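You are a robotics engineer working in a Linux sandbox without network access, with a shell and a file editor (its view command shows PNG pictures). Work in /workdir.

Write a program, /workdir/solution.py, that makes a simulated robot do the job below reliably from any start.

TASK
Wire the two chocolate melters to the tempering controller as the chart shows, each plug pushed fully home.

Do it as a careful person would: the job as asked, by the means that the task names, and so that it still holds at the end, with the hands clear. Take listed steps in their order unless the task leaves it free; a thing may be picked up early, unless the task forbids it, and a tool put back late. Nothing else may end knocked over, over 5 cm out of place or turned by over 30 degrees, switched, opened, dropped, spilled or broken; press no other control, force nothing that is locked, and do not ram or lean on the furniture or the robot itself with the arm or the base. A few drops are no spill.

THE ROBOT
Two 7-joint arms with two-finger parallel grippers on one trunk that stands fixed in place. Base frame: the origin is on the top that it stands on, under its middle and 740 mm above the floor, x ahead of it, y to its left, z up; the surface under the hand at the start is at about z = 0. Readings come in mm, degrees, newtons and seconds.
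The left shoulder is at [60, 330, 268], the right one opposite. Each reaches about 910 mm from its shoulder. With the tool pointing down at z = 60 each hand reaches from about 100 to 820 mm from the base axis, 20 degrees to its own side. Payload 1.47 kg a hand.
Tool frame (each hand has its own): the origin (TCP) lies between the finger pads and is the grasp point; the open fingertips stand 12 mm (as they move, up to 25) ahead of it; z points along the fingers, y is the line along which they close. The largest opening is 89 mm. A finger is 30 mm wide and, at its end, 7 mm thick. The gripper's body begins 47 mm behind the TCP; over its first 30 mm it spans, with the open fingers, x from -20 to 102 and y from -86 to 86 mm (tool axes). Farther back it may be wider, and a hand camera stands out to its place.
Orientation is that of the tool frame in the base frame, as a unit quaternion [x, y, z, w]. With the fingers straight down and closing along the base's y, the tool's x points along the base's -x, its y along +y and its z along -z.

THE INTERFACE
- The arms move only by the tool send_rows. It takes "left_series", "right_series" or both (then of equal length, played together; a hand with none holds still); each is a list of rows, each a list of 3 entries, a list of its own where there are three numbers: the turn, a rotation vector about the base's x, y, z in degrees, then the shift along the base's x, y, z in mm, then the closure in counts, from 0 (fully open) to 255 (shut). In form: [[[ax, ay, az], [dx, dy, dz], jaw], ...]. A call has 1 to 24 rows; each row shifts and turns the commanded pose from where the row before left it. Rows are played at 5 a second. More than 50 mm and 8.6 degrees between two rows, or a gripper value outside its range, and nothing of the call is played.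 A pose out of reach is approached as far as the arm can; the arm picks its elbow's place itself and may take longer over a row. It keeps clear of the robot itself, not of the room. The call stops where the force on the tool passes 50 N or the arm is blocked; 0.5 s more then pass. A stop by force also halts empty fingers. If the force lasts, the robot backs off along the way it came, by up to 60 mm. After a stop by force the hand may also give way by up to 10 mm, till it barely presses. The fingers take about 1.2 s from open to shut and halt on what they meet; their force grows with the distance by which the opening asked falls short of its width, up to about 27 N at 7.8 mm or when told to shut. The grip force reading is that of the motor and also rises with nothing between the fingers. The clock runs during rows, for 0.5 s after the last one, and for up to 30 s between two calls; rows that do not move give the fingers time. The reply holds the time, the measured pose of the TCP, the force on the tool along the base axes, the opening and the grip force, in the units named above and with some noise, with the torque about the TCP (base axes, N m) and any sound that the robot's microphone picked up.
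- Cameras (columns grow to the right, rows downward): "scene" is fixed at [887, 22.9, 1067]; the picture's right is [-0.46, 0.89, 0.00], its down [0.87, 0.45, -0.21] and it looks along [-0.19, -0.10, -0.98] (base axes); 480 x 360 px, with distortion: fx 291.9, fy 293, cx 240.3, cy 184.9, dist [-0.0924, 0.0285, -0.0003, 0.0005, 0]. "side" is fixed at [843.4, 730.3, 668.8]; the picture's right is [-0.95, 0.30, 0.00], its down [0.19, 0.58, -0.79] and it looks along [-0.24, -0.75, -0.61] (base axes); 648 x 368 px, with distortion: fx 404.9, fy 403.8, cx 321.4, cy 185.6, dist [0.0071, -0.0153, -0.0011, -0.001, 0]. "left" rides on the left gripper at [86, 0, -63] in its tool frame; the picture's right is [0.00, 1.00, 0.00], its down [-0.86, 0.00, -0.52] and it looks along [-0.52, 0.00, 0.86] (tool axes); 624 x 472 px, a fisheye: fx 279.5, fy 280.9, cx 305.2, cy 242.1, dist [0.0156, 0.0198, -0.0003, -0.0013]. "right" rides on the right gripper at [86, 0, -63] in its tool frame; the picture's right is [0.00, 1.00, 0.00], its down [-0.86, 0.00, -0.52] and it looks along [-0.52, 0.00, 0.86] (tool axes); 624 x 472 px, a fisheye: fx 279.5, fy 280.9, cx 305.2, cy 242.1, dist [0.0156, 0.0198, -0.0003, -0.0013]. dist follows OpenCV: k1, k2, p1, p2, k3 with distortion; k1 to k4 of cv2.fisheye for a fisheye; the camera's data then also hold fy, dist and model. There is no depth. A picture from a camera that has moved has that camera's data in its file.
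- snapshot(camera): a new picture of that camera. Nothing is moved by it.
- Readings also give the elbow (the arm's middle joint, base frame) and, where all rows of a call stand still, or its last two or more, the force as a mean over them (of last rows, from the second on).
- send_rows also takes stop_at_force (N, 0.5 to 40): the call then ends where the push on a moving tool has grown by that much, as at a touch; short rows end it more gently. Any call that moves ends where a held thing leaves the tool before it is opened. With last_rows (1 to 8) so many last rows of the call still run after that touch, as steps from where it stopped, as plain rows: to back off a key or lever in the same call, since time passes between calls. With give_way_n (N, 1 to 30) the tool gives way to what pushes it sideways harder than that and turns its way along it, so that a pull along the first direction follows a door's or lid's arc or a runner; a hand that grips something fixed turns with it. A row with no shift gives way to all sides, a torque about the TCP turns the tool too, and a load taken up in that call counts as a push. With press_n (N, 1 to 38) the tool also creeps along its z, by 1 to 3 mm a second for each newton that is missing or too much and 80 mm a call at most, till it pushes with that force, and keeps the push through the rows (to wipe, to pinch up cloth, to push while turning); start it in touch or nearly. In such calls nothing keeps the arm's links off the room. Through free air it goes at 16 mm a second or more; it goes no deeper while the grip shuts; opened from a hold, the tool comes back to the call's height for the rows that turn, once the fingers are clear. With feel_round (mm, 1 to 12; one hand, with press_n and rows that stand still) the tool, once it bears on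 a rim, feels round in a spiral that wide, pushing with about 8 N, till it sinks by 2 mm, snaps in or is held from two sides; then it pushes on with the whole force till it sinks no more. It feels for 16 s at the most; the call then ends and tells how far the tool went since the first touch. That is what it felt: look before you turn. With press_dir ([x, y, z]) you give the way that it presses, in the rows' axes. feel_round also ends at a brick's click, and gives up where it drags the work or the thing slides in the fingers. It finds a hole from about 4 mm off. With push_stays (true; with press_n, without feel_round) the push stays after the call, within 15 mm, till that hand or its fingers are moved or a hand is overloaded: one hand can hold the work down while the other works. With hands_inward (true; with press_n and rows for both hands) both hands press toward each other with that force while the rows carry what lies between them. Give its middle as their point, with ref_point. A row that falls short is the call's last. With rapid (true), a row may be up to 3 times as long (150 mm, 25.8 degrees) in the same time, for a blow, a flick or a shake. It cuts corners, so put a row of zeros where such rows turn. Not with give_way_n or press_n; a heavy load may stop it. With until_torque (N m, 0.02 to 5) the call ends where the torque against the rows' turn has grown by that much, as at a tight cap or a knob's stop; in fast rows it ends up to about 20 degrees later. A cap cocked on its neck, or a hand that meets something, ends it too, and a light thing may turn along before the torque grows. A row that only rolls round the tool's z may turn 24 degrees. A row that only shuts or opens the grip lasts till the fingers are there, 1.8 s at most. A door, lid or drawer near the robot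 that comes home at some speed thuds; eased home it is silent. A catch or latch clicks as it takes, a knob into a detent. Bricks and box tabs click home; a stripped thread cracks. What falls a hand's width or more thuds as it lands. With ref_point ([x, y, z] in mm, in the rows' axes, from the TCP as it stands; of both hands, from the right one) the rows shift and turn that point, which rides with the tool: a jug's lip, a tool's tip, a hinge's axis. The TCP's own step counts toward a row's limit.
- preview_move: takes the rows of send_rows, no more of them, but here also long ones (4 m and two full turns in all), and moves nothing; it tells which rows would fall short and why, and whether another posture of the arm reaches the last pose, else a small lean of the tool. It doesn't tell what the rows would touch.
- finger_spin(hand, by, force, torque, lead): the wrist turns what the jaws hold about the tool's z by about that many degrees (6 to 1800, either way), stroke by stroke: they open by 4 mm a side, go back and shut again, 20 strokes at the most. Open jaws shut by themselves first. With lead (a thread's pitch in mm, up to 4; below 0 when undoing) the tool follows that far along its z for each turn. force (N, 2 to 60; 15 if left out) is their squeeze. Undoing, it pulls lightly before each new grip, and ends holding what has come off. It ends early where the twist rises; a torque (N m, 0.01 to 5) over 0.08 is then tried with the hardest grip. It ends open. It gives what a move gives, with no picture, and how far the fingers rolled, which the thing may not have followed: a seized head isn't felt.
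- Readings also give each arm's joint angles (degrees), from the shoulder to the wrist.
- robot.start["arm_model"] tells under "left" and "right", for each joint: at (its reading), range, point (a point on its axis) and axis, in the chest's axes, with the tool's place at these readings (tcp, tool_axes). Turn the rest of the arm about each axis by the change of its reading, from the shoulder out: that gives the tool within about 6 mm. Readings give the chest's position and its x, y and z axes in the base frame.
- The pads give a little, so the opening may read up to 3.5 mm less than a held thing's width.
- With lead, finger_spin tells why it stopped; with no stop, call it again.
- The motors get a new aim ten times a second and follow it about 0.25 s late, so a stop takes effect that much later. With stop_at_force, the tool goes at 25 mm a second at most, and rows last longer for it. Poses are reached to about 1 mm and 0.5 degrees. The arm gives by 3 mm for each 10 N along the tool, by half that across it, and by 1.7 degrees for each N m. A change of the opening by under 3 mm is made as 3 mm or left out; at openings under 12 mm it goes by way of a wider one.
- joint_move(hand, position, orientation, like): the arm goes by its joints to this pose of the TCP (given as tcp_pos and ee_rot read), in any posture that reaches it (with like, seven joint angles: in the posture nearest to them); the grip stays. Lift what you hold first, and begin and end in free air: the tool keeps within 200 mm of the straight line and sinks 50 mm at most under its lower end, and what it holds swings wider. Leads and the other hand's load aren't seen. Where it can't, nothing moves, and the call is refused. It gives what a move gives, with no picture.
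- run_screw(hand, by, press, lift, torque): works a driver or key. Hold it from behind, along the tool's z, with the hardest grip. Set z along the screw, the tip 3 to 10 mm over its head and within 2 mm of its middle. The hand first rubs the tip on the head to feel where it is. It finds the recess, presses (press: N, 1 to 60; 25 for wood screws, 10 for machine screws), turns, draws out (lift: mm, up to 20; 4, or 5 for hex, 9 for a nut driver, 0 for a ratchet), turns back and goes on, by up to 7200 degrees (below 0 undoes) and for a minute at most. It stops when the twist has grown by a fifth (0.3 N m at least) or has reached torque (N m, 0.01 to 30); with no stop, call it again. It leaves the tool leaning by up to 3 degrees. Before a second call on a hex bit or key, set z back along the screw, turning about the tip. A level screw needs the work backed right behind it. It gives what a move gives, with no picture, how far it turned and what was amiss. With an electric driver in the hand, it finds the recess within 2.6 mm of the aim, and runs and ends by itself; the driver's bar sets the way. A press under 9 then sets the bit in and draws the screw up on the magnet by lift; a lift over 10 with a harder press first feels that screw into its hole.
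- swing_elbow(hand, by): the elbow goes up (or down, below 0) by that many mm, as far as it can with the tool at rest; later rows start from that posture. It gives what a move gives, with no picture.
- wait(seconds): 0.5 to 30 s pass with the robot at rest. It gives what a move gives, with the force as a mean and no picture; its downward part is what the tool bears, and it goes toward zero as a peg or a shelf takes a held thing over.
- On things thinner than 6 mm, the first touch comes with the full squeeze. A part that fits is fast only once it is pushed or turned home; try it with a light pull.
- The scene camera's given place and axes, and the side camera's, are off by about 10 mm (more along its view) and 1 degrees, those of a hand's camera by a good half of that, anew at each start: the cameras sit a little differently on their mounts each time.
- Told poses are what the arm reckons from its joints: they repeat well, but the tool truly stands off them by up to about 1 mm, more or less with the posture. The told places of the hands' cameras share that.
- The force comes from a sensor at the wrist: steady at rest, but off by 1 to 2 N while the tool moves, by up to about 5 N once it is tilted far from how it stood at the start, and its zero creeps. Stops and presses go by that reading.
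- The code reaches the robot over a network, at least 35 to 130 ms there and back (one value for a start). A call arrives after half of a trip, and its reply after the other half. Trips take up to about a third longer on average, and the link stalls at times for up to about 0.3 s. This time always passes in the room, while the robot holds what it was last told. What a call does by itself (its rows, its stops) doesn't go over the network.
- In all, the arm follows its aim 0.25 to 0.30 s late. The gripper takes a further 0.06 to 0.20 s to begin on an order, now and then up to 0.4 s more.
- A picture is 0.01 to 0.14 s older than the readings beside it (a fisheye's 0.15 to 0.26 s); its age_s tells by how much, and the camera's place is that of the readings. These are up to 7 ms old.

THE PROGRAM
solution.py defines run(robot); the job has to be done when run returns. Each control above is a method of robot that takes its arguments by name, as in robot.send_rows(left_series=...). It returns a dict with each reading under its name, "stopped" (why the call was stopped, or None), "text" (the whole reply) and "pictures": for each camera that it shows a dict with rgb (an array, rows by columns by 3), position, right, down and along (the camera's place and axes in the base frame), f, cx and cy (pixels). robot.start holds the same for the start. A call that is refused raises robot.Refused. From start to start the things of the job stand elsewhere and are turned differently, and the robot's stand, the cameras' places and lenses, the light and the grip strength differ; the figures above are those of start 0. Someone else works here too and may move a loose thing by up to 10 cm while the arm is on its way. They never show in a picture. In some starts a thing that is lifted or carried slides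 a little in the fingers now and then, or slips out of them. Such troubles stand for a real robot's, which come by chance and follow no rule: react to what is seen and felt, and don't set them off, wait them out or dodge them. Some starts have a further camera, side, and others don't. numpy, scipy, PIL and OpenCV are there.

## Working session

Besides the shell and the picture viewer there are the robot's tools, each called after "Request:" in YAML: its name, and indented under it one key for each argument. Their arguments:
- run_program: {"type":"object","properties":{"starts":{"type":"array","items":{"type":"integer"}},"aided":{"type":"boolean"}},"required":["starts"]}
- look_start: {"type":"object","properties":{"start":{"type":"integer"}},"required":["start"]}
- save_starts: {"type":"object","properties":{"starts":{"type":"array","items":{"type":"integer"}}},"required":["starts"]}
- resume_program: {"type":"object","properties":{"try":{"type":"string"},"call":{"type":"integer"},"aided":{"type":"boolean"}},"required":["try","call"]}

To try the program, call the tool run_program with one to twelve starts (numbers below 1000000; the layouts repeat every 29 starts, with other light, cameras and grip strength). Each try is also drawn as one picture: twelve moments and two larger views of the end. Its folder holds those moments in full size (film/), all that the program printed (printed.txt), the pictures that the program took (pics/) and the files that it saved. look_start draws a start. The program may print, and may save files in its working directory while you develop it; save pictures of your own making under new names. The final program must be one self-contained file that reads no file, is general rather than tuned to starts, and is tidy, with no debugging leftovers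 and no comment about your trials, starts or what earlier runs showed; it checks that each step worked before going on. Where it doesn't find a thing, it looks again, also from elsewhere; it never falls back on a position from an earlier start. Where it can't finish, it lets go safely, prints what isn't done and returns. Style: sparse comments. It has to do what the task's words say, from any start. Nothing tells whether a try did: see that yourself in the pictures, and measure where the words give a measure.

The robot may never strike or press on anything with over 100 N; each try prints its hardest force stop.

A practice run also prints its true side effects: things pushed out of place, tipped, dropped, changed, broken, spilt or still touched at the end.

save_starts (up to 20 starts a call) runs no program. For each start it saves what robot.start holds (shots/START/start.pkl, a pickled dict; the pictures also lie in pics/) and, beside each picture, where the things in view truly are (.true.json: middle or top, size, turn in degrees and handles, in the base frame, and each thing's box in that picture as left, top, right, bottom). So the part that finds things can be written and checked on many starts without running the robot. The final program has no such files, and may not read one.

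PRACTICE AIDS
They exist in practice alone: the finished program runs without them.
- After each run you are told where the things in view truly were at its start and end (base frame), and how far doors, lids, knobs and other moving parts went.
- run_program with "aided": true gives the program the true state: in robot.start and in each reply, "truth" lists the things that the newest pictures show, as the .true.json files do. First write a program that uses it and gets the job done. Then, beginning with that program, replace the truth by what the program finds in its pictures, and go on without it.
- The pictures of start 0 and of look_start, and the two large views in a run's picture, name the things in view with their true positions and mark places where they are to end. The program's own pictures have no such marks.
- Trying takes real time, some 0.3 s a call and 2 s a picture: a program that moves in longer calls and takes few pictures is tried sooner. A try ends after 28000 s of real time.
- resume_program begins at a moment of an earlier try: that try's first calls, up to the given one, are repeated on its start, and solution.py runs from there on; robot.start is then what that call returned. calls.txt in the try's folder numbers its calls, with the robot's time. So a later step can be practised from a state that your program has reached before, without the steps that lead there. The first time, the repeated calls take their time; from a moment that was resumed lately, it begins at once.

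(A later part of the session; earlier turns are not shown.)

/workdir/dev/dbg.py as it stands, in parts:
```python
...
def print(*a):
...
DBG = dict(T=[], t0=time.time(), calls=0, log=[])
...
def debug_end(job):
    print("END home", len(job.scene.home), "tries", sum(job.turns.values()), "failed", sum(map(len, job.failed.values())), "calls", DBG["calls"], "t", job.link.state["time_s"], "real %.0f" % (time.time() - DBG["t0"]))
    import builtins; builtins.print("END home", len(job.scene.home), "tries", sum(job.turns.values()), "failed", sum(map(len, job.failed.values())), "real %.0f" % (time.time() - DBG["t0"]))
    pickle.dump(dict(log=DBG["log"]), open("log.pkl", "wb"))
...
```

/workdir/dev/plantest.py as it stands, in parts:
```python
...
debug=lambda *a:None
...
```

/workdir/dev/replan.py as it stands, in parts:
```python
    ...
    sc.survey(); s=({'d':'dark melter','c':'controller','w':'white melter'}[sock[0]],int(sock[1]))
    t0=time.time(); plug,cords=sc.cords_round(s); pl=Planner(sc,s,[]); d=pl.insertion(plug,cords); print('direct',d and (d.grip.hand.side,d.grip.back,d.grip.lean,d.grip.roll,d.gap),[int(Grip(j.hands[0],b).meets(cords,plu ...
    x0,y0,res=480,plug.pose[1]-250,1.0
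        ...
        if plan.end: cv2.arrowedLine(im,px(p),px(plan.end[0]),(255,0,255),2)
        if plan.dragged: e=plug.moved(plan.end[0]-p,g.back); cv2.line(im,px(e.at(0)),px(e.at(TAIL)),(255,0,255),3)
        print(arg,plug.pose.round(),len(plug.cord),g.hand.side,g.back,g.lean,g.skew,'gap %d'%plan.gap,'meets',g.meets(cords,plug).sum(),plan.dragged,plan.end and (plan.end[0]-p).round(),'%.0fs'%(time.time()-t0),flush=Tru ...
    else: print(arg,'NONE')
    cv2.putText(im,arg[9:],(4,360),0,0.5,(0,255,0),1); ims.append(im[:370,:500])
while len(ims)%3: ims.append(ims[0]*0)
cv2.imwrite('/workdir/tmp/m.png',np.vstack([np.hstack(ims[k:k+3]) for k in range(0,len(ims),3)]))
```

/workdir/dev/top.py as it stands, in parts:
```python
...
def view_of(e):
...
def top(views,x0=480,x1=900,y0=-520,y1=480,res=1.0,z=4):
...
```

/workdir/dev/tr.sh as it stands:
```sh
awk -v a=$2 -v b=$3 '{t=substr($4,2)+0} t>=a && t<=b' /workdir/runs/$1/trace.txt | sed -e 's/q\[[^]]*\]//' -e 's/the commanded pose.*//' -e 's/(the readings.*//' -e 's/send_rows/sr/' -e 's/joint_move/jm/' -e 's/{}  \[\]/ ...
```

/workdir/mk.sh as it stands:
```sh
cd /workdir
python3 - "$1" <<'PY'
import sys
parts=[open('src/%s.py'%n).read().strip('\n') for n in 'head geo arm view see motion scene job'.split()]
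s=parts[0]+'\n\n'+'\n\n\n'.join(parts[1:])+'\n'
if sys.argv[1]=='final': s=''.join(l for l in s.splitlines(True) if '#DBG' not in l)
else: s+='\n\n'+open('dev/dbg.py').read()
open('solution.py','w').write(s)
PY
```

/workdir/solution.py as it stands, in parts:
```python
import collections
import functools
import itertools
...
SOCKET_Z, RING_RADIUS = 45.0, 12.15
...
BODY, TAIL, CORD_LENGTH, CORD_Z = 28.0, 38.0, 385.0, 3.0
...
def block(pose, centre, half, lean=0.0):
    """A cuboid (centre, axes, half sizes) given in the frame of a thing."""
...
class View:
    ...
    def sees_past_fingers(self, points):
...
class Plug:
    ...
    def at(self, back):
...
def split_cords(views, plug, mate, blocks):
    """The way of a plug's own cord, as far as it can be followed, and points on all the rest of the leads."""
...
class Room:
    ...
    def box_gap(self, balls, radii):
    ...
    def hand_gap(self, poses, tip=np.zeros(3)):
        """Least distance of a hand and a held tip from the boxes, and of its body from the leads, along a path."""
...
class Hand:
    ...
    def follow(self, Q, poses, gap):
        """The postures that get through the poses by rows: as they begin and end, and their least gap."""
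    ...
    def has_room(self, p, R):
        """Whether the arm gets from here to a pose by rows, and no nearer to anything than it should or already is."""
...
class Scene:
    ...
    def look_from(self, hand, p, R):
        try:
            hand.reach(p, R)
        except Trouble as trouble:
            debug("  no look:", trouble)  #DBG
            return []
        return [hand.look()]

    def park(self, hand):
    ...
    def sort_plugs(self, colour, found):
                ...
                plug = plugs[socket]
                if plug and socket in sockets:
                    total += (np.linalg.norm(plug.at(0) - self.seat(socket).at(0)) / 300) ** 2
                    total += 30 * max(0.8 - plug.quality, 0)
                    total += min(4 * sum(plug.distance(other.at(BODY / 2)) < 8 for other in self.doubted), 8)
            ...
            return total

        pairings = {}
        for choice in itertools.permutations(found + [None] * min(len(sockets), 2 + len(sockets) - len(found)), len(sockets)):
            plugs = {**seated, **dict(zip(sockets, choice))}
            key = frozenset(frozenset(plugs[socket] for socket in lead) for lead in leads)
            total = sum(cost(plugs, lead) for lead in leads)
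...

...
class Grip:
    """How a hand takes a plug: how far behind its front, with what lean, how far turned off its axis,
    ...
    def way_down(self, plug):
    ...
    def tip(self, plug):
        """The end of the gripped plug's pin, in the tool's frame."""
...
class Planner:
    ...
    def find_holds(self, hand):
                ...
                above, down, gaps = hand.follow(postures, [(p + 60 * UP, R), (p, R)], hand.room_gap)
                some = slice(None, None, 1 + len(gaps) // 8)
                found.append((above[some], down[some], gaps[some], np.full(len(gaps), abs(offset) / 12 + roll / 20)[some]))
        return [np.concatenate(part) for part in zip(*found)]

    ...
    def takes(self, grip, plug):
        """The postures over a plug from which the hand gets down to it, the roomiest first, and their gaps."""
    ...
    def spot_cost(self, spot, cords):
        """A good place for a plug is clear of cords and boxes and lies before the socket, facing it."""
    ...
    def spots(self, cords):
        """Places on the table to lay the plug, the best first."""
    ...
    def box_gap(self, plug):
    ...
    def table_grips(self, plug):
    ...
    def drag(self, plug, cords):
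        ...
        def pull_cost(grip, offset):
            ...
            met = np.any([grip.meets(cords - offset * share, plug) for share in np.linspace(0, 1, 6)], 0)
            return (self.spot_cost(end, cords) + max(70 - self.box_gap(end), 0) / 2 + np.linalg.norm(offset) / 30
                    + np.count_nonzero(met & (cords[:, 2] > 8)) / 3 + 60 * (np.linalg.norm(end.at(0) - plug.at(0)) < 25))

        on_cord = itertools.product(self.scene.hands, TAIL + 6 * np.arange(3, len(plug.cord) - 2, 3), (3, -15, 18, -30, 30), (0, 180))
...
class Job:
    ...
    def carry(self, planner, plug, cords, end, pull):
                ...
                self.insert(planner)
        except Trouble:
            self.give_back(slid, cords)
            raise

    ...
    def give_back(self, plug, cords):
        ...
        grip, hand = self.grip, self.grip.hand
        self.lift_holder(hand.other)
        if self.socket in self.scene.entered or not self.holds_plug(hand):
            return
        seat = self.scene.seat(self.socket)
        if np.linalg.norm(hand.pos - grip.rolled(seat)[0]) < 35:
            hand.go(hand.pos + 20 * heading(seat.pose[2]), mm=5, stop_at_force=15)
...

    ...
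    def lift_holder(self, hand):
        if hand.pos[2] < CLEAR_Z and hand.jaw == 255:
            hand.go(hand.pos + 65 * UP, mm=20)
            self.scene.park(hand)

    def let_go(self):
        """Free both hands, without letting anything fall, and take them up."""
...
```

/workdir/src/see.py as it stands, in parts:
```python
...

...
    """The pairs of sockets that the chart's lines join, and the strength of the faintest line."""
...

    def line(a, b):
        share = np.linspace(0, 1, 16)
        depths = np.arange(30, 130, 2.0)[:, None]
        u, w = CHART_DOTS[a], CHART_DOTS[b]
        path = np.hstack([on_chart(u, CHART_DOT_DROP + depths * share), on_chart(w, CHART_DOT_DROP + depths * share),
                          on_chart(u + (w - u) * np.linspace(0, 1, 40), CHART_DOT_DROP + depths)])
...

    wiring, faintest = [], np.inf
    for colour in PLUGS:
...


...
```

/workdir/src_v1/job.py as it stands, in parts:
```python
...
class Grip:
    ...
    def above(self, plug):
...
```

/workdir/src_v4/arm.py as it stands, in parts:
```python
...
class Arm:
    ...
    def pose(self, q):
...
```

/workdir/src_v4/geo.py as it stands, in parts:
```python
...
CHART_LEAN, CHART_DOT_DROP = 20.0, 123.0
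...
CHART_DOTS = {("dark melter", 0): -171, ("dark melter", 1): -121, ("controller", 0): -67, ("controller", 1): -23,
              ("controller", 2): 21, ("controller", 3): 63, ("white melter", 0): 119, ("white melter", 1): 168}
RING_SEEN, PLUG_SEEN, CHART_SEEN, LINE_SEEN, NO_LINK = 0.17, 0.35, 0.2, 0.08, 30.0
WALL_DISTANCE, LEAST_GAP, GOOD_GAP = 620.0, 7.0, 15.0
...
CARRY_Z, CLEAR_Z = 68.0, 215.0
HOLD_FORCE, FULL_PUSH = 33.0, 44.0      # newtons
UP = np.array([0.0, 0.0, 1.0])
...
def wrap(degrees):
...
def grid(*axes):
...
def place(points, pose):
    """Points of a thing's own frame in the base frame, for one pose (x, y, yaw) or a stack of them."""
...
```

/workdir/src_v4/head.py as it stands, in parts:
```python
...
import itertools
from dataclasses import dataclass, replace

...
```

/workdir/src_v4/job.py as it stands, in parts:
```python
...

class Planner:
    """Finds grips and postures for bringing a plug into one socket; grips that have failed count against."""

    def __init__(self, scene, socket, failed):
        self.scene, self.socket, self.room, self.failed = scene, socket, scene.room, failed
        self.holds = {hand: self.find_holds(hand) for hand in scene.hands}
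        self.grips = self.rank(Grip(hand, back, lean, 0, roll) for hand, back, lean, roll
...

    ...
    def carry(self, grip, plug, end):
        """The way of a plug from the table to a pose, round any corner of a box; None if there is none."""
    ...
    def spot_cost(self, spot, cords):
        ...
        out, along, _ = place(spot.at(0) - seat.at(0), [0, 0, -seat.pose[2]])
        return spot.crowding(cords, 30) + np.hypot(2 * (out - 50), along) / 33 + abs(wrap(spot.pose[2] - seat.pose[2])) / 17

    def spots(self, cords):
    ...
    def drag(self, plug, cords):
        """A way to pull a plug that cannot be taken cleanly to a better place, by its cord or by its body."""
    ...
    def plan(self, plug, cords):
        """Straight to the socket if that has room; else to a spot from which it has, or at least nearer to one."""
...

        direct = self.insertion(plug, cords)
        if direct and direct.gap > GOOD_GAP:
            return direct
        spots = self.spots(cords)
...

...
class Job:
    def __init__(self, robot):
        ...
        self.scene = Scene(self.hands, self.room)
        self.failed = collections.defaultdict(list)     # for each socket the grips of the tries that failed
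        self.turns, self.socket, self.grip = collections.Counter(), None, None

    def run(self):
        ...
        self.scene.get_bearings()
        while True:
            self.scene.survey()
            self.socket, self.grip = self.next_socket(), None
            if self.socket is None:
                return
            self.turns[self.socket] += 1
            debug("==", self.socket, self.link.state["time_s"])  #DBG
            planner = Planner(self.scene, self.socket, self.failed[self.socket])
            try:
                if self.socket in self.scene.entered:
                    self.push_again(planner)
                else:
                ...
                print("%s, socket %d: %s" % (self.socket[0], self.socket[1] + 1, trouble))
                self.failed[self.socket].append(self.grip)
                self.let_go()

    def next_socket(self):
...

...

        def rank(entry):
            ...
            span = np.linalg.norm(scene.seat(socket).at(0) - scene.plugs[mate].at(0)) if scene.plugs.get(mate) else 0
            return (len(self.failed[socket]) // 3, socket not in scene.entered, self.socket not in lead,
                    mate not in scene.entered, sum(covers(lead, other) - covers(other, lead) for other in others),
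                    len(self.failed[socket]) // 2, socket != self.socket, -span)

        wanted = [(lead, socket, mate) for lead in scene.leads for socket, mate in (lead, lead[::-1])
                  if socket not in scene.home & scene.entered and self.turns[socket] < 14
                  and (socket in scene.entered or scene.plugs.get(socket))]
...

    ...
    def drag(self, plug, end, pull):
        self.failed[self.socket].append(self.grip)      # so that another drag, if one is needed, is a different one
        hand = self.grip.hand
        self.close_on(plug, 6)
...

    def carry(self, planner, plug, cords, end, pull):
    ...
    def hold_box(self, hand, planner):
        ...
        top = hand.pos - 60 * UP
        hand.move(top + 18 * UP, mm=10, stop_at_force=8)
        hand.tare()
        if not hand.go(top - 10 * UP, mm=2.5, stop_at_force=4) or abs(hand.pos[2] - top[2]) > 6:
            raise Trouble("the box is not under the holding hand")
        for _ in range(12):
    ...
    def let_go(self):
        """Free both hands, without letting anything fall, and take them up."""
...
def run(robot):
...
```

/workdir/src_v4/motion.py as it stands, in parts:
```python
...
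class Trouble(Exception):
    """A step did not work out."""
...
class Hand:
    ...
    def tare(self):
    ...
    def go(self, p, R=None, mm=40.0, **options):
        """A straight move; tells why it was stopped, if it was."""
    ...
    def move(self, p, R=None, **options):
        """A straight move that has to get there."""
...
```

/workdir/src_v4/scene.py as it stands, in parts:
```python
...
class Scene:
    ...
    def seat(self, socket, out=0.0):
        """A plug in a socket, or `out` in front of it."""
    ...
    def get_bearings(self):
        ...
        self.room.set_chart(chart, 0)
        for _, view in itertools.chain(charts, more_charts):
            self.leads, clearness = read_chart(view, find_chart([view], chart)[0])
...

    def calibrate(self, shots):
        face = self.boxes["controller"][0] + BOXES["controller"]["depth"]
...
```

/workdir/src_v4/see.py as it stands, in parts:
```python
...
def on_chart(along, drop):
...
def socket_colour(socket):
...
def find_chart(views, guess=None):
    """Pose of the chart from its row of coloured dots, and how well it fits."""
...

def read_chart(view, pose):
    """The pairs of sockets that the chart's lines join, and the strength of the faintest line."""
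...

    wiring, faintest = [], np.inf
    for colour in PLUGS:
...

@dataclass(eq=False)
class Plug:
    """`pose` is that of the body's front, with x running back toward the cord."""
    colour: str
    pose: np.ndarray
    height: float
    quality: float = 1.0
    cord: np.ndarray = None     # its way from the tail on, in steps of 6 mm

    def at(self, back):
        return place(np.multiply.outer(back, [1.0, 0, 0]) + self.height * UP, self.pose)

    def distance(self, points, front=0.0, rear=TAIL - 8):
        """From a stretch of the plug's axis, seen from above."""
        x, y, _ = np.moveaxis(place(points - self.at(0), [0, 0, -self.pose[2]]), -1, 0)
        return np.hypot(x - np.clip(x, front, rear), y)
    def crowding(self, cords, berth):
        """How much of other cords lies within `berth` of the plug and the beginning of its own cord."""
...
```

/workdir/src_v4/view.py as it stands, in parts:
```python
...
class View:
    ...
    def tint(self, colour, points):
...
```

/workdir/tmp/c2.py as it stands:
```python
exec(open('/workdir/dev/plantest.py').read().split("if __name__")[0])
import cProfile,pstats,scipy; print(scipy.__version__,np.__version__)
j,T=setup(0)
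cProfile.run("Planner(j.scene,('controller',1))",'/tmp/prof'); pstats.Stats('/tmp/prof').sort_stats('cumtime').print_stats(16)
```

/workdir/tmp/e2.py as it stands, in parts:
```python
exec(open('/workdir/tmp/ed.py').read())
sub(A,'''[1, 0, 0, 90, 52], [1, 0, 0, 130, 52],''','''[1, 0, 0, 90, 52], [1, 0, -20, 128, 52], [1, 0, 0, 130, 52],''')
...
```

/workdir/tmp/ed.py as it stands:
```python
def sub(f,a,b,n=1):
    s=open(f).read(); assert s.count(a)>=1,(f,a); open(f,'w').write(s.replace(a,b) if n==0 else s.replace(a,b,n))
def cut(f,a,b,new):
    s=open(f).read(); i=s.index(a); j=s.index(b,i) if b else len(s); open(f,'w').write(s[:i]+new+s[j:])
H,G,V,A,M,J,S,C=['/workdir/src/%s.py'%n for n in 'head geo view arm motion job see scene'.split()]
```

View /workdir/tmp/m.png

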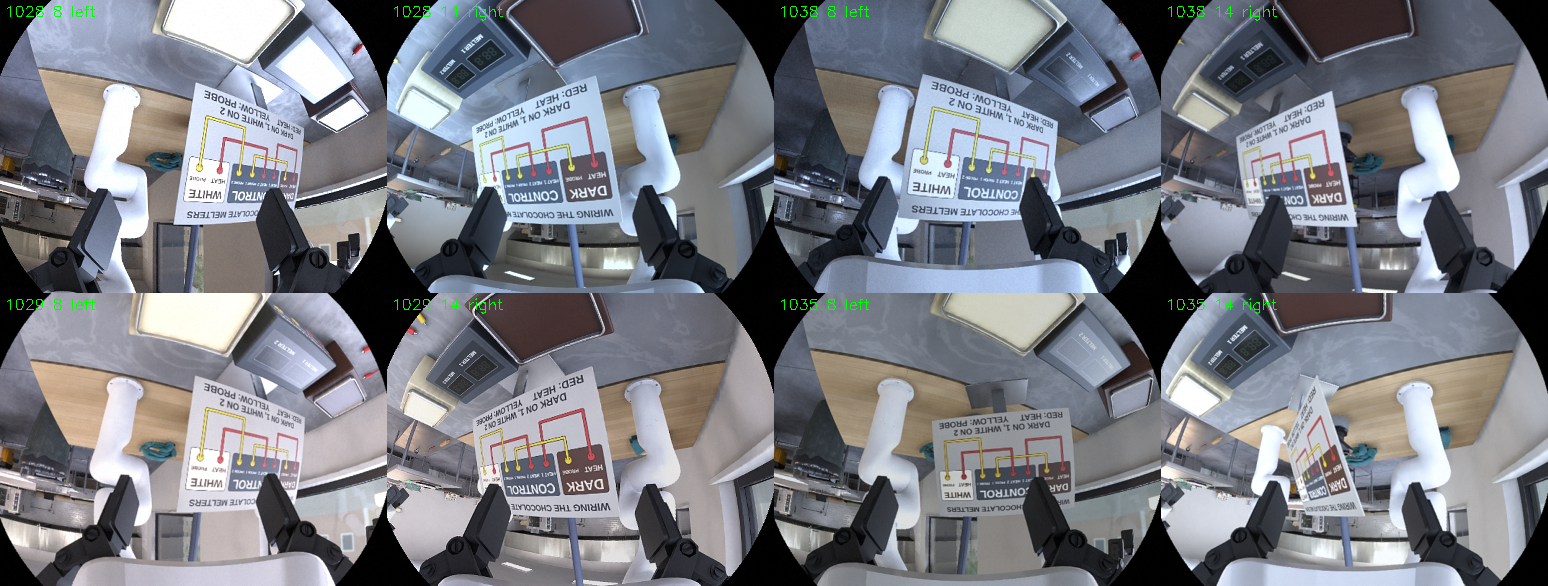

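```bash
cd /workdir; export OMP_NUM_THREADS=1 OPENBLAS_NUM_THREADS=1
cat > tmp/e3.py <<'EOF'
exec(open('/workdir/tmp/ed.py').read())
cut(S,'def read_chart(','    wiring, faintest','''def read_chart(views, guess):
    """The pairs of sockets that the chart's lines join, and the strength of the faintest line."""
    poses = [find_chart([view], guess)[0] for view in views]

    def line(a, b):
        share = np.linspace(0, 1, 16)
        depths = np.arange(30, 130, 2.0)[:, None]
        u, w = CHART_DOTS[a], CHART_DOTS[b]
        path = np.hstack([on_chart(u, CHART_DOT_DROP + depths * share), on_chart(w, CHART_DOT_DROP + depths * share),
                          on_chart(u + (w - u) * np.linspace(0, 1, 40), CHART_DOT_DROP + depths)])
        near = path + grid([0], [-3, 0, 3], [-3, 0, 3]).reshape(-1, 1, 1, 3)
        tints = [view.tint(socket_colour(a), place(near, pose)).max(0) for view, pose in zip(views, poses)]
        return np.percentile(tints, 12, axis=-1).max()

''')
cut(C,'        for _, view in itertools.chain(charts, more_charts):','    def calibrate(','''        while True:
            leads, clearness = read_chart([view for _, view in charts], chart)
            if clearness > LINE_SEEN:
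                debug("chart", chart, leads, clearness)  #DBG
                self.leads = leads
                return
            charts.append(next(more_charts, None))
            if charts[-1] is None:
                raise Trouble("the chart could not be read")

''')
sub(H,'from dataclasses import dataclass, replace','from dataclasses import dataclass, field, replace')
sub(J,'''class Planner:
    """Finds grips and postures for bringing a plug into one socket; grips that have failed count against."""

    def __init__(self, scene, socket, failed):
        self.scene, self.socket, self.room, self.failed = scene, socket, scene.room, failed
''','''@dataclass
class Record:
    """What has been tried for one socket: the grips that failed, and where its plug was laid on the way."""
    turns: int = 0
    failed: list = field(default_factory=list)
    laid: list = field(default_factory=list)


class Planner:
    """Finds grips and postures for bringing a plug into one socket; what has been tried before counts against."""

    def __init__(self, scene, socket, record):
        self.scene, self.socket, self.room = scene, socket, scene.room
        self.failed, self.laid = record.failed, record.laid
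''')
sub(J,'''        return spot.crowding(cords, 30) + np.hypot(2 * (out - 50), along) / 33 + abs(wrap(spot.pose[2] - seat.pose[2])) / 17
''','''        return (spot.crowding(cords, 30) + np.hypot(2 * (out - 50), along) / 33 + abs(wrap(spot.pose[2] - seat.pose[2])) / 17
                + 2 * sum(spot.distance(point) < 25 for point in self.laid))
''')
sub(J,'''        if direct and direct.gap > GOOD_GAP:
''','''        if direct and direct.gap > GOOD_GAP - 4 * len(self.laid):
''')
sub(J,'''        self.failed = collections.defaultdict(list)     # for each socket the grips of the tries that failed
        self.turns, self.socket, self.grip = collections.Counter(), None, None
''','''        self.records = collections.defaultdict(Record)
        self.socket, self.grip = None, None
''')
sub(J,'''            self.turns[self.socket] += 1
''','''            record = self.records[self.socket]
            record.turns += 1
''')
sub(J,'''Planner(self.scene, self.socket, self.failed[self.socket])''','''Planner(self.scene, self.socket, record)''')
sub(J,'''                self.failed[self.socket].append(self.grip)
                self.let_go()''','''                record.failed.append(self.grip)
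                self.let_go()''')
sub(J,'''            return (len(self.failed[socket]) // 3, socket''','''            failures = len(self.records[socket].failed)
            return (failures // 3, socket''')
sub(J,'''                    len(self.failed[socket]) // 2, socket''','''                    failures // 2, socket''')
sub(J,'''self.turns[socket] < 14''','''self.records[socket].turns < MOST_TURNS''')
sub(J,'''        if plan.dragged:
            self.drag(plug, plan.end[0], pull)
        else:
            self.carry(planner, plug, cords, plan.end, pull)
''','''        if plan.dragged:
            planner.failed.append(grip)     # so that another drag, if one is needed, is a different one
            self.drag(plug, plan.end[0], pull)
        else:
            self.carry(planner, plug, cords, plan.end, pull)
        if plan.end:
            planner.laid.append(plan.end[0])
''')
sub(J,'''        self.failed[self.socket].append(self.grip)      # so that another drag, if one is needed, is a different one
''','')
sub(J,'''        hand.move(top + 18 * UP, mm=10, stop_at_force=8)
        hand.tare()
        if not hand.go(top - 10 * UP, mm=2.5, stop_at_force=4) or abs(hand.pos[2] - top[2]) > 6:
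''','''        hand.move(top + 9 * UP, mm=10, stop_at_force=8)
        hand.tare()
        if not hand.go(top - 9 * UP, mm=1.2, stop_at_force=4):
''')
sub(G,'''HOLD_FORCE, FULL_PUSH''','''MOST_TURNS = 18
HOLD_FORCE, FULL_PUSH''')
EOF
python3 tmp/e3.py
sed -i 's/sum(job.turns.values())/sum(r.turns for r in job.records.values())/g; s/sum(map(len, job.failed.values()))/sum(len(r.failed) for r in job.records.values())/g' dev/dbg.py
sed -i 's/Planner(sc,s,\[\])/Planner(sc,s,Record())/' dev/plantest.py dev/replan.py
bash mk.sh dev; cd tmp; python3 - <<'EOF'
s=open('c1.py').read()
s=s[:s.index('    out=[]')]+'''    vs=[view_of(dict(e,mount=mounts[e['side']])) for e in log[:2]]; w,cl=read_chart(vs,chart); print(run[9:],'%.2f'%cl,''.join(str(b[1]) for a,b in w),end=' | ')
'''
open('c2.py','w').write(s)
EOF
python3 c2.py; echo; python3 - <<'EOF'
import re,glob,numpy as np
d=[]
for f in glob.glob('/workdir/runs/022_*/trace.txt'):
    L=open(f).read().splitlines()
    for i,l in enumerate(L):
        if "'stop_at_force': 4}" in l and ' w0.0 ' in l and 'stopped in row' in l and "'stop_at_force': 8}" in L[i-2]:
            z=lambda l: float(re.search(r'\[(.*?)\]',l)[1].split(',')[2])
            d.append(z(l)-(z(L[i-2])-18))
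print(len(d),np.round(np.percentile(d,[0,5,25,50,75,95,100]),1))
EOF
```

```text
1016 0.24 0123 | 1017 0.20 0123 | 1019 0.23 0123 | 1020 0.24 0123 | 1021 0.28 0123 | 1024 0.24 0123 | 1026 0.25 0123 | 1031 0.25 0123 | 1015 0.24 0123 | 1018 0.28 0123 | 1020 0.24 0123 | 1022 0.17 0123 | 1023 0.13 0123 | 1025 0.25 0123 | 1039 0.27 0123 | 1041 0.22 0123 | 1027 0.28 0123 | 1028 0.23 0123 | 1029 0.27 0123 | 1030 0.23 0123 | 1032 0.25 0123 | 1033 0.25 0123 | 1034 0.23 0123 | 1035 0.22 0123 | 1036 0.28 0123 | 1037 0.26 0123 | 1038 0.21 0123 | 1042 0.23 0123 | 
96 [-2.7 -1.9 -1.2 -0.7 -0.4  0.1  1.4]
```

```bash
cd /workdir; grep -h "^   way" runs/02[12]_*/debug.txt | awk '{print $5}' | sort -n | head -30 | tr '\n' ' '; echo; grep -c "no look" runs/02[012]_*/debug.txt | grep -v ":0"; grep -h "no look" runs/02[012]_*/debug.txt | sort | uniq -c; grep -h "'stop_at_force': 4}  \[" runs/022_*/trace.txt | awk -F'[][,]' '$4>85 && $4<212 {print}' | cut -c1-120 | head -20; grep -h "survey call" runs/02[12]_*/debug.txt | awk '{print $5}' | sort -n | uniq -c
```

```text
-26 -21 -18 -17 -15 -15 -14 -14 -14 -14 -14 -14 -14 -13 -12 -12 -11 -11 -11 -11 -10 -10 -9 -8 -8 -8 -8 -7 -7 -7 
runs/021_start1018/debug.txt:1
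      1   no look: the right arm has no room at [ 673. -246.  230.]
418 send_rows left t808 [764.4, -63.0, 194.1] F[-0.9, 0.3, -0.7] w14.1 q[ 23.  64.   7.  33.  14.  59. 138.] {'stop_at_f
297 send_rows left t573 [609.6, -154.0, 174.3] F[0.2, -0.3, -0.2] w24.0 q[ 30.  59.  31.  42. -29.  76.  19.] {'stop_at_
357 send_rows left t672 [642.6, 100.8, 90.5] F[0.1, -0.2, 0.6] w24.1 q[ 167.  -55. -125.   78.  -45.   72.    9.] {'stop
    182 2
     73 4
     21 6
      1 8
```

```bash
cd /workdir; grep -l "^357 send_rows left t672" runs/022_*/trace.txt; r=$(basename $(dirname $(grep -l "^357 send_rows left t672" runs/022_*/trace.txt))); bash dev/tr.sh $r 655 690 170; grep -E -B6 -A4 "^   way \w+ [0-9]+ [0-9]+ -(26|21|18|17) " runs/02[12]_*/debug.txt | cut -c6-170
```

```text
runs/022_start1032/trace.txt
349 sr left t656 [641 200.2 28.3] F[0.5 -1.6 3.3] w12.2  
350 sr left t657 [641 200.2 28.3] F[0.5 -1.5 3.2] w12.2  
351 sr left t658 [642 201.6 32.4] F[1.4 -1.3 -0.6] w12.2  
352 sr left t663 [642 102.1 32.9] F[0.5 3.5 1.1] w12.2  {'saf': 5}  []
353 sr left t664 [642 101.2 28.2] F[0.1 2.9 1.5] w12.2  {'saf': 4}  []
354 sr left t665 [642 101.9 28.2] F[0.2 2.5 1.1] w24.1  
355 sr left t666 [642 101.5 34.1] F[0.4 2.3 1.1] w24.1  
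356 sr left t670 [641 101.7 116.2] F[0.2 0.0 0.1] w24.1  {'saf': 4} stopped in row 10 (left hand): changed; 
357 sr left t672 [642 100.8 90.5] F[0.1 -0.2 0.6] w24.1  {'saf': 4}  []
358 sr left t673 [642 100.9 90.6] F[0.1 0.4 0.4] w54.7  
359 sr left t675 [630 85.2 92.2] F[0.0 0.0 0.5] w55.1  {'saf': 3}  []
360 sr left t680 [630 84.9 214.0] F[-0.1 -0.4 0.4] w55.1  {'saf': 4}  []
361 jm left t682 [659 270.8 255.6] F[0.0 -0.4 0.1] w55.1  
364 jm right t685 [660 -210.0 254.8] F[0.7 -0.2 -0.5] w25.8  
367 jm right t690 [661 -369.7 219.9] F[0.5 -0.2 -0.3] w25.8  

021_start1020/debug.txt-   way left 2 0 17 [ 166.  -53. -115.   81.  -48.   76.    7.]
021_start1020/debug.txt-   way left 2 0 0 [ 166.  -56. -122.   76.  -37.   84.   43.]
021_start1020/debug.txt-   way left 2 0 0 [ 113.   -2. -120.   99.   -2.   80.   -6.]
021_start1020/debug.txt-   way right 2 0 0 [ 35.  32. -28.  77.  15.  75.   7.]
021_start1020/debug.txt-   way right 2 0 0 [ 42.  26. -38. 102.  19.  58.  41.]
021_start1020/debug.txt-   way right 2 0 0 [ 43.  30. -28.  92.  16.  61. -33.]
021_start1020/debug.txt:   way right 4 599 -21 [-20.  47.  51.  84. -29.  79.  34.]
021_start1020/debug.txt-calibrated 57 0.23 [[-2.7 -4.2 -0.4  1.2 -0.2  0.4]
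021_start1020/debug.txt- [-5.5  1.6 -4.2 -0.5 -0.3 -0.6]] {'controller': array([449.7, -37.5,   4.9]), 'dark melter': array([ 432.7, -280.6,    9.1]), 'white melter'
021_start1020/debug.txt-chart [232.   15.    2.4] [(('dark melter', 0), ('controller', 0)), (('white melter', 0), ('controller', 1)), (('dark melter', 1), ('controll
021_start1020/debug.txt-   way left 2 0 49 [ 149.  -34. -120.   84.  -32.   75.   31.]

021_start1020/debug.txt-   way left 2 0 48 [ 131.   -1. -138.   99.   -1.   80.   -7.]
021_start1020/debug.txt-   way right 2 0 14 [ 35.  21. -37. 100.  15.  66.  21.]
021_start1020/debug.txt-  grip right 23 3 0 0 gap 37 meets 0 [ 577. -285.  -29.] socket cpu 251
021_start1020/debug.txt-  hover [ 576.6 -284.6  -28.7] q0.92 moved [-0.2  0.2  0. ] err [-2.  1.  0. -0.]
021_start1020/debug.txt-  slide [0. 0.] 0.00 0.00 2
021_start1020/debug.txt-  hold 31.00 50.00 4.92
021_start1020/debug.txt:   way left 3 529 -18 [135. -53. -92. 134. -58.  24. -95.]
021_start1020/debug.txt-  touch 7.79 9.50
021_start1020/debug.txt-  felt 2.99 [ 3.  -1.2  0.5]
021_start1020/debug.txt-  pushed True 13.74 -1.98 [14.  -2.   6.6] [-6.7 -2.2 30.2]
021_start1020/debug.txt-   way left 3 227 -11 [ 114.   -2. -120.   99.   -2.   80.   -6.]

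022_start1028/debug.txt-   way right 2 0 38 [ 126.   -5. -139.   95.   -3.   81.  -13.]
022_start1028/debug.txt-   way left 2 0 0 [11. 31. -3. 95.  2. 57.  3.]
022_start1028/debug.txt-  grip left 23 3 0 0 gap 29 meets 0 [607. 243.  -4.] socket cpu 123
022_start1028/debug.txt-  hover [606.9 242.7  -2.6] q0.98 moved [ 0.4 -0.3  1.3] err [-1.  1. -0. -1.]
022_start1028/debug.txt-  slide [0. 0.] 0.00 0.00 2
022_start1028/debug.txt-  hold 28.00 58.00 2.00
022_start1028/debug.txt:   way right 4 478 -17 [ 126.  -56.  -89.  136.  -50.   28. -111.]
022_start1028/debug.txt-  touch 10.84 14.00
022_start1028/debug.txt-  felt 2.20 [ 2.2  2.  -0.3]
022_start1028/debug.txt-  pushed True 14.89 -2.90 [15.   4.   3.9] [-5.3  1.6 31. ]
022_start1028/debug.txt-   way right 4 27 -5 [ 126.   -5. -139.   95.   -3.   81.  -13.]

022_start1035/debug.txt-   way left 2 0 0 [ 33.  11. -38.  82.  20. 121.  24.]
022_start1035/debug.txt-   way right 2 0 0 [ 33.  11. -38.  82.  20. 121.  24.]
022_start1035/debug.txt:   way left 4 599 -26 [-29.  24.  47.  90. -19.  70.  21.]
022_start1035/debug.txt-   way left 3 8 -5 [ 35.  20. -31.  90.  11.  68.   2.]
022_start1035/debug.txt-   way right 2 0 22 [ 52.  27. -54.  90.  22.  71.  -5.]
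022_start1035/debug.txt-   way right 2 0 27 [ 49.   8. -68.  96.   7.  81. -19.]
022_start1035/debug.txt-   way left 3 12 -5 [ 33.  34. -29.  66.  16.  83.   7.]
```

```bash
cd /workdir; export OMP_NUM_THREADS=1 OPENBLAS_NUM_THREADS=1
cat > tmp/e4.py <<'EOF'
exec(open('/workdir/tmp/ed.py').read())
sub(H,'import collections\n','''"""Wire the melters to the controller: one hand holds a box down while the other pushes a plug home."""
import collections
import contextlib
''')
sub(J,'''top + 9 * UP''','''top + 7 * UP''')
sub(J,'''top - 9 * UP''','''top - 7 * UP''')
sub(J,'''            self.lift_holder(hand.other)
            down = np.r_[hand.pos[:2], 33], hand.rot
            if hand.jaw == 255 and hand.width > 8 and self.socket not in self.scene.entered:
                hand.go(*down, mm=5, stop_at_force=4)
''','''            self.lift_holder(hand.other)
            if hand.jaw == 255 and hand.width > 1 and self.socket not in self.scene.entered:
                hand.go(np.r_[hand.pos[:2], min(hand.pos[2], 33)], mm=5, stop_at_force=4)
''')
sub(J,'''            hand.go(hand.pos + 65 * UP, mm=20)
            self.scene.park(hand)
''','''            hand.go(hand.pos + 65 * UP, mm=20)
            with contextlib.suppress(Trouble):
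                self.scene.park(hand)
''')
sub(C,'''        except Trouble as trouble:
            debug("  no look:", trouble)  #DBG
''','''        except Trouble:
            debug("  no look:", p)  #DBG
''')
EOF
python3 tmp/e4.py; bash mk.sh final; python3 -m pyflakes solution.py 2>&1 | head; awk 'length>120 {print FILENAME": "FNR": "$0}' src/*.py | grep -v "#DBG"
```

```text
python3.13: No module named pyflakes
src/job.py: 108:                 found.append((above[some], down[some], gaps[some], np.full(len(gaps), abs(offset) / 12 + roll / 20)[some]))
src/job.py: 196:         return (spot.crowding(cords, 30) + np.hypot(2 * (out - 50), along) / 33 + abs(wrap(spot.pose[2] - seat.pose[2])) / 17
src/job.py: 229:                     Q, _, gaps = hand.follow(self.takes(grip, plug)[0], grip.way_down(plug) + carry + [down], hand.room_gap)
src/job.py: 245:                     + np.count_nonzero(met & (cords[:, 2] > 8)) / 3 + 60 * (np.linalg.norm(end.at(0) - plug.at(0)) < 25))
src/job.py: 247:         on_cord = itertools.product(self.scene.hands, TAIL + 6 * np.arange(3, len(plug.cord) - 2, 3), (3, -15, 18, -30, 30), (0, 180))
src/job.py: 279:             nearer = [spot for spot in sorted(away, key=away.get) if away[spot] < 0.7 * np.linalg.norm(plug.at(0) - goal.at(0))]
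src/job.py: 424:         """Go down, by no more than `leeway` short of the table, and shut the fingers. For a cord, feel for the table."""
src/job.py: 456:         spot = min((spot for spot in spots if spot is spots[-1] or self.room.hand_gap([grip.pose(spot)], grip.tip(spot)) > 8),
src/motion.py: 127:             if not self.go(next((top for top in tops if self.has_room(top, self.rot)), tops[-1]), mm=10, stop_at_force=4):
src/scene.py: 34:         return self.room.boxes + [block(self.seat(socket).pose, [22, 0, SOCKET_Z], [24, 7, 7]) for socket in self.entered]
src/scene.py: 96:             for x, y, z, yaw, lean in ((130, 130, 230, 0, 0), (90, 210, 150, 45, 0), (90, 80, 150, -45, 0), (70, 130, 110, 0, 15)):
src/scene.py: 203:         for choice in itertools.permutations(found + [None] * min(len(sockets), 2 + len(sockets) - len(found)), len(sockets)):
src/scene.py: 219:         cord, others = split_cords(self.views, plug, self.seat(mate) if mate in self.entered else self.plugs[mate], self.room.boxes)
src/see.py: 327:     """Points on the leads of a colour: each from the view most nearly above it, at the height that the others bear out."""
src/see.py: 335:         ranges = [np.linalg.norm((points - other.pos)[:, :2], axis=1) + 999 * ~other.sees_past_fingers(points) for other in views]
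```

```bash
cd /workdir; export OMP_NUM_THREADS=1 OPENBLAS_NUM_THREADS=1
cat > tmp/e5.py <<'EOF'
exec(open('/workdir/tmp/ed.py').read())
sub(J,'''                some = slice(None, None, 1 + len(gaps) // 8)
                found.append((above[some], down[some], gaps[some], np.full(len(gaps), abs(offset) / 12 + roll / 20)[some]))
''','''                costs = np.full(len(gaps), abs(offset) / 12 + roll / 20)
                found.append([part[::1 + len(gaps) // 8] for part in (above, down, gaps, costs)])
''')
sub(J,'''        return (spot.crowding(cords, 30) + np.hypot(2 * (out - 50), along) / 33 + abs(wrap(spot.pose[2] - seat.pose[2])) / 17
                + 2 * sum(spot.distance(point) < 25 for point in self.laid))
''','''        askew, used = abs(wrap(spot.pose[2] - seat.pose[2])), sum(spot.distance(point) < 25 for point in self.laid)
        return spot.crowding(cords, 30) + np.hypot(2 * (out - 50), along) / 33 + askew / 17 + 2 * used
''')
sub(J,'''                    Q, _, gaps = hand.follow(self.takes(grip, plug)[0], grip.way_down(plug) + carry + [down], hand.room_gap)
''','''                    path = grip.way_down(plug) + carry + [down]
                    Q, _, gaps = hand.follow(self.takes(grip, plug)[0], path, hand.room_gap)
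''')
sub(J,'''            return (self.spot_cost(end, cords) + max(70 - self.box_gap(end), 0) / 2 + np.linalg.norm(offset) / 30
                    + np.count_nonzero(met & (cords[:, 2] > 8)) / 3 + 60 * (np.linalg.norm(end.at(0) - plug.at(0)) < 25))
''','''            idle = np.linalg.norm(end.at(0) - plug.at(0)) < 25
            return (self.spot_cost(end, cords) + max(70 - self.box_gap(end), 0) / 2 + np.linalg.norm(offset) / 30
                    + np.count_nonzero(met & (cords[:, 2] > 8)) / 3 + 60 * idle)
''')
sub(J,'''        on_cord = itertools.product(self.scene.hands, TAIL + 6 * np.arange(3, len(plug.cord) - 2, 3), (3, -15, 18, -30, 30), (0, 180))
        grips = sorted([grip for _, grip in self.table_grips(plug)] + [Grip(*way) for way in on_cord], key=grip_cost)
''','''        backs = TAIL + 6 * np.arange(3, len(plug.cord) - 2, 3)
        on_cord = [Grip(*way) for way in itertools.product(self.scene.hands, backs, (3, -15, 18, -30, 30), (0, 180))]
        grips = sorted([grip for _, grip in self.table_grips(plug)] + on_cord, key=grip_cost)
''')
sub(J,'''            nearer = [spot for spot in sorted(away, key=away.get) if away[spot] < 0.7 * np.linalg.norm(plug.at(0) - goal.at(0))]
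''','''            farthest = 0.7 * np.linalg.norm(plug.at(0) - goal.at(0))
            nearer = [spot for spot in sorted(away, key=away.get) if away[spot] < farthest]
''')
sub(J,'''"""Go down, by no more than `leeway` short of the table, and shut the fingers. For a cord, feel for the table."""''','''"""Go down, at most `leeway` short of the table, and shut the fingers. For a cord, feel for the table."""''')
sub(J,'''        spot = min((spot for spot in spots if spot is spots[-1] or self.room.hand_gap([grip.pose(spot)], grip.tip(spot)) > 8),
                   key=lambda spot: spot.crowding(cords, 26) + np.linalg.norm((spot.pose - here)[:2]) / 20)
''','''        spots = [spot for spot in spots[:-1] if self.room.hand_gap([grip.pose(spot)], grip.tip(spot)) > 8] + spots[-1:]
        spot = min(spots, key=lambda spot: spot.crowding(cords, 26) + np.linalg.norm((spot.pose - here)[:2]) / 20)
''')
sub(M,'''            if not self.go(next((top for top in tops if self.has_room(top, self.rot)), tops[-1]), mm=10, stop_at_force=4):
''','''            top = next((top for top in tops if self.has_room(top, self.rot)), tops[-1])
            if not self.go(top, mm=10, stop_at_force=4):
''')
sub(C,'''        return self.room.boxes + [block(self.seat(socket).pose, [22, 0, SOCKET_Z], [24, 7, 7]) for socket in self.entered]
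''','''        plugs = [block(self.seat(socket).pose, [22, 0, SOCKET_Z], [24, 7, 7]) for socket in self.entered]
        return self.room.boxes + plugs
''')
sub(C,'''            for x, y, z, yaw, lean in ((130, 130, 230, 0, 0), (90, 210, 150, 45, 0), (90, 80, 150, -45, 0), (70, 130, 110, 0, 15)):
''','''            for x, y, z, yaw, lean in ((130, 130, 230, 0, 0), (90, 210, 150, 45, 0),
                                       (90, 80, 150, -45, 0), (70, 130, 110, 0, 15)):
''')
sub(C,'''        pairings = {}
        for choice in itertools.permutations(found + [None] * min(len(sockets), 2 + len(sockets) - len(found)), len(sockets)):
''','''        pairings, unseen = {}, [None] * min(len(sockets), 2 + len(sockets) - len(found))
        for choice in itertools.permutations(found + unseen, len(sockets)):
''')
sub(C,'''        cord, others = split_cords(self.views, plug, self.seat(mate) if mate in self.entered else self.plugs[mate], self.room.boxes)
''','''        other_end = self.seat(mate) if mate in self.entered else self.plugs[mate]
        cord, others = split_cords(self.views, plug, other_end, self.room.boxes)
''')
sub(S,'''"""Points on the leads of a colour: each from the view most nearly above it, at the height that the others bear out."""''','''"""Points on the leads of a colour, each from the view most nearly above it; the other views give its height."""''')
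sub(S,'''        ranges = [np.linalg.norm((points - other.pos)[:, :2], axis=1) + 999 * ~other.sees_past_fingers(points) for other in views]
''','''        ranges = [np.linalg.norm((points - other.pos)[:, :2], axis=1) + 999 * ~other.sees_past_fingers(points)
                  for other in views]
''')
EOF
python3 tmp/e5.py; bash mk.sh dev; cd tmp; timeout 300 python3 ../dev/plantest.py 0; python3 ../dev/replan.py 022_start1032:674,677:c3 020_start1020:645,648,652:d0 2>&1 | grep -v sorted; cd ..; bash mk.sh final; python3 - <<'EOF'
import ast,builtins,re
s=open('/workdir/solution.py').read(); t=ast.parse(s)
names={n.id for n in ast.walk(t) if isinstance(n,ast.Name) and isinstance(n.ctx,ast.Load)}
defs={n.id for n in ast.walk(t) if isinstance(n,ast.Name) and isinstance(n.ctx,ast.Store)}|{n.name for n in ast.walk(t) if isinstance(n,(ast.FunctionDef,ast.ClassDef))}|{n.arg for n in ast.walk(t) if isinstance(n,ast.arg)}|{(a.asname or a.name) for n in ast.walk(t) if isinstance(n,(ast.Import,ast.ImportFrom)) for a in n.names}|{n.name for n in ast.walk(t) if isinstance(n,ast.ExceptHandler)}
attrs={n.attr for n in ast.walk(t) if isinstance(n,ast.Attribute) and isinstance(n.ctx,ast.Load)}
print('undefined',names-defs-set(dir(builtins))); print('unused',{d for d in defs-names-attrs if d})
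print(len(s.splitlines()), 'debug' in s, max(map(len,s.splitlines())))
EOF
```

```text
0 r45 r33(b23 l10 r0) r22(b23 l-8 r0) l51[610,81:l-8 s0->565,146,0]l33 r22[569,-11:l3 s0->581,-199,-2]r35 l35(b23 l3 r18) l38 l32 12s
direct ('left', 23, 3, -15, np.float64(12.867635305185715)) [0, 0, 0]
022_start1032:674,677:c3 [654. 288. -11.] 42 left 14 3 0 gap 62 meets 0 False [ -62. -194.    0.] 5s
direct None [0, 0, 0]
020_start1020:645,648,652:d0 [ 529. -391.   41.] 42 right 92.0 3 0 gap 64 meets 0 True [87. 50.  0.] 5s
undefined set()
unused {'_', '__init__'}
1734 False 120
```

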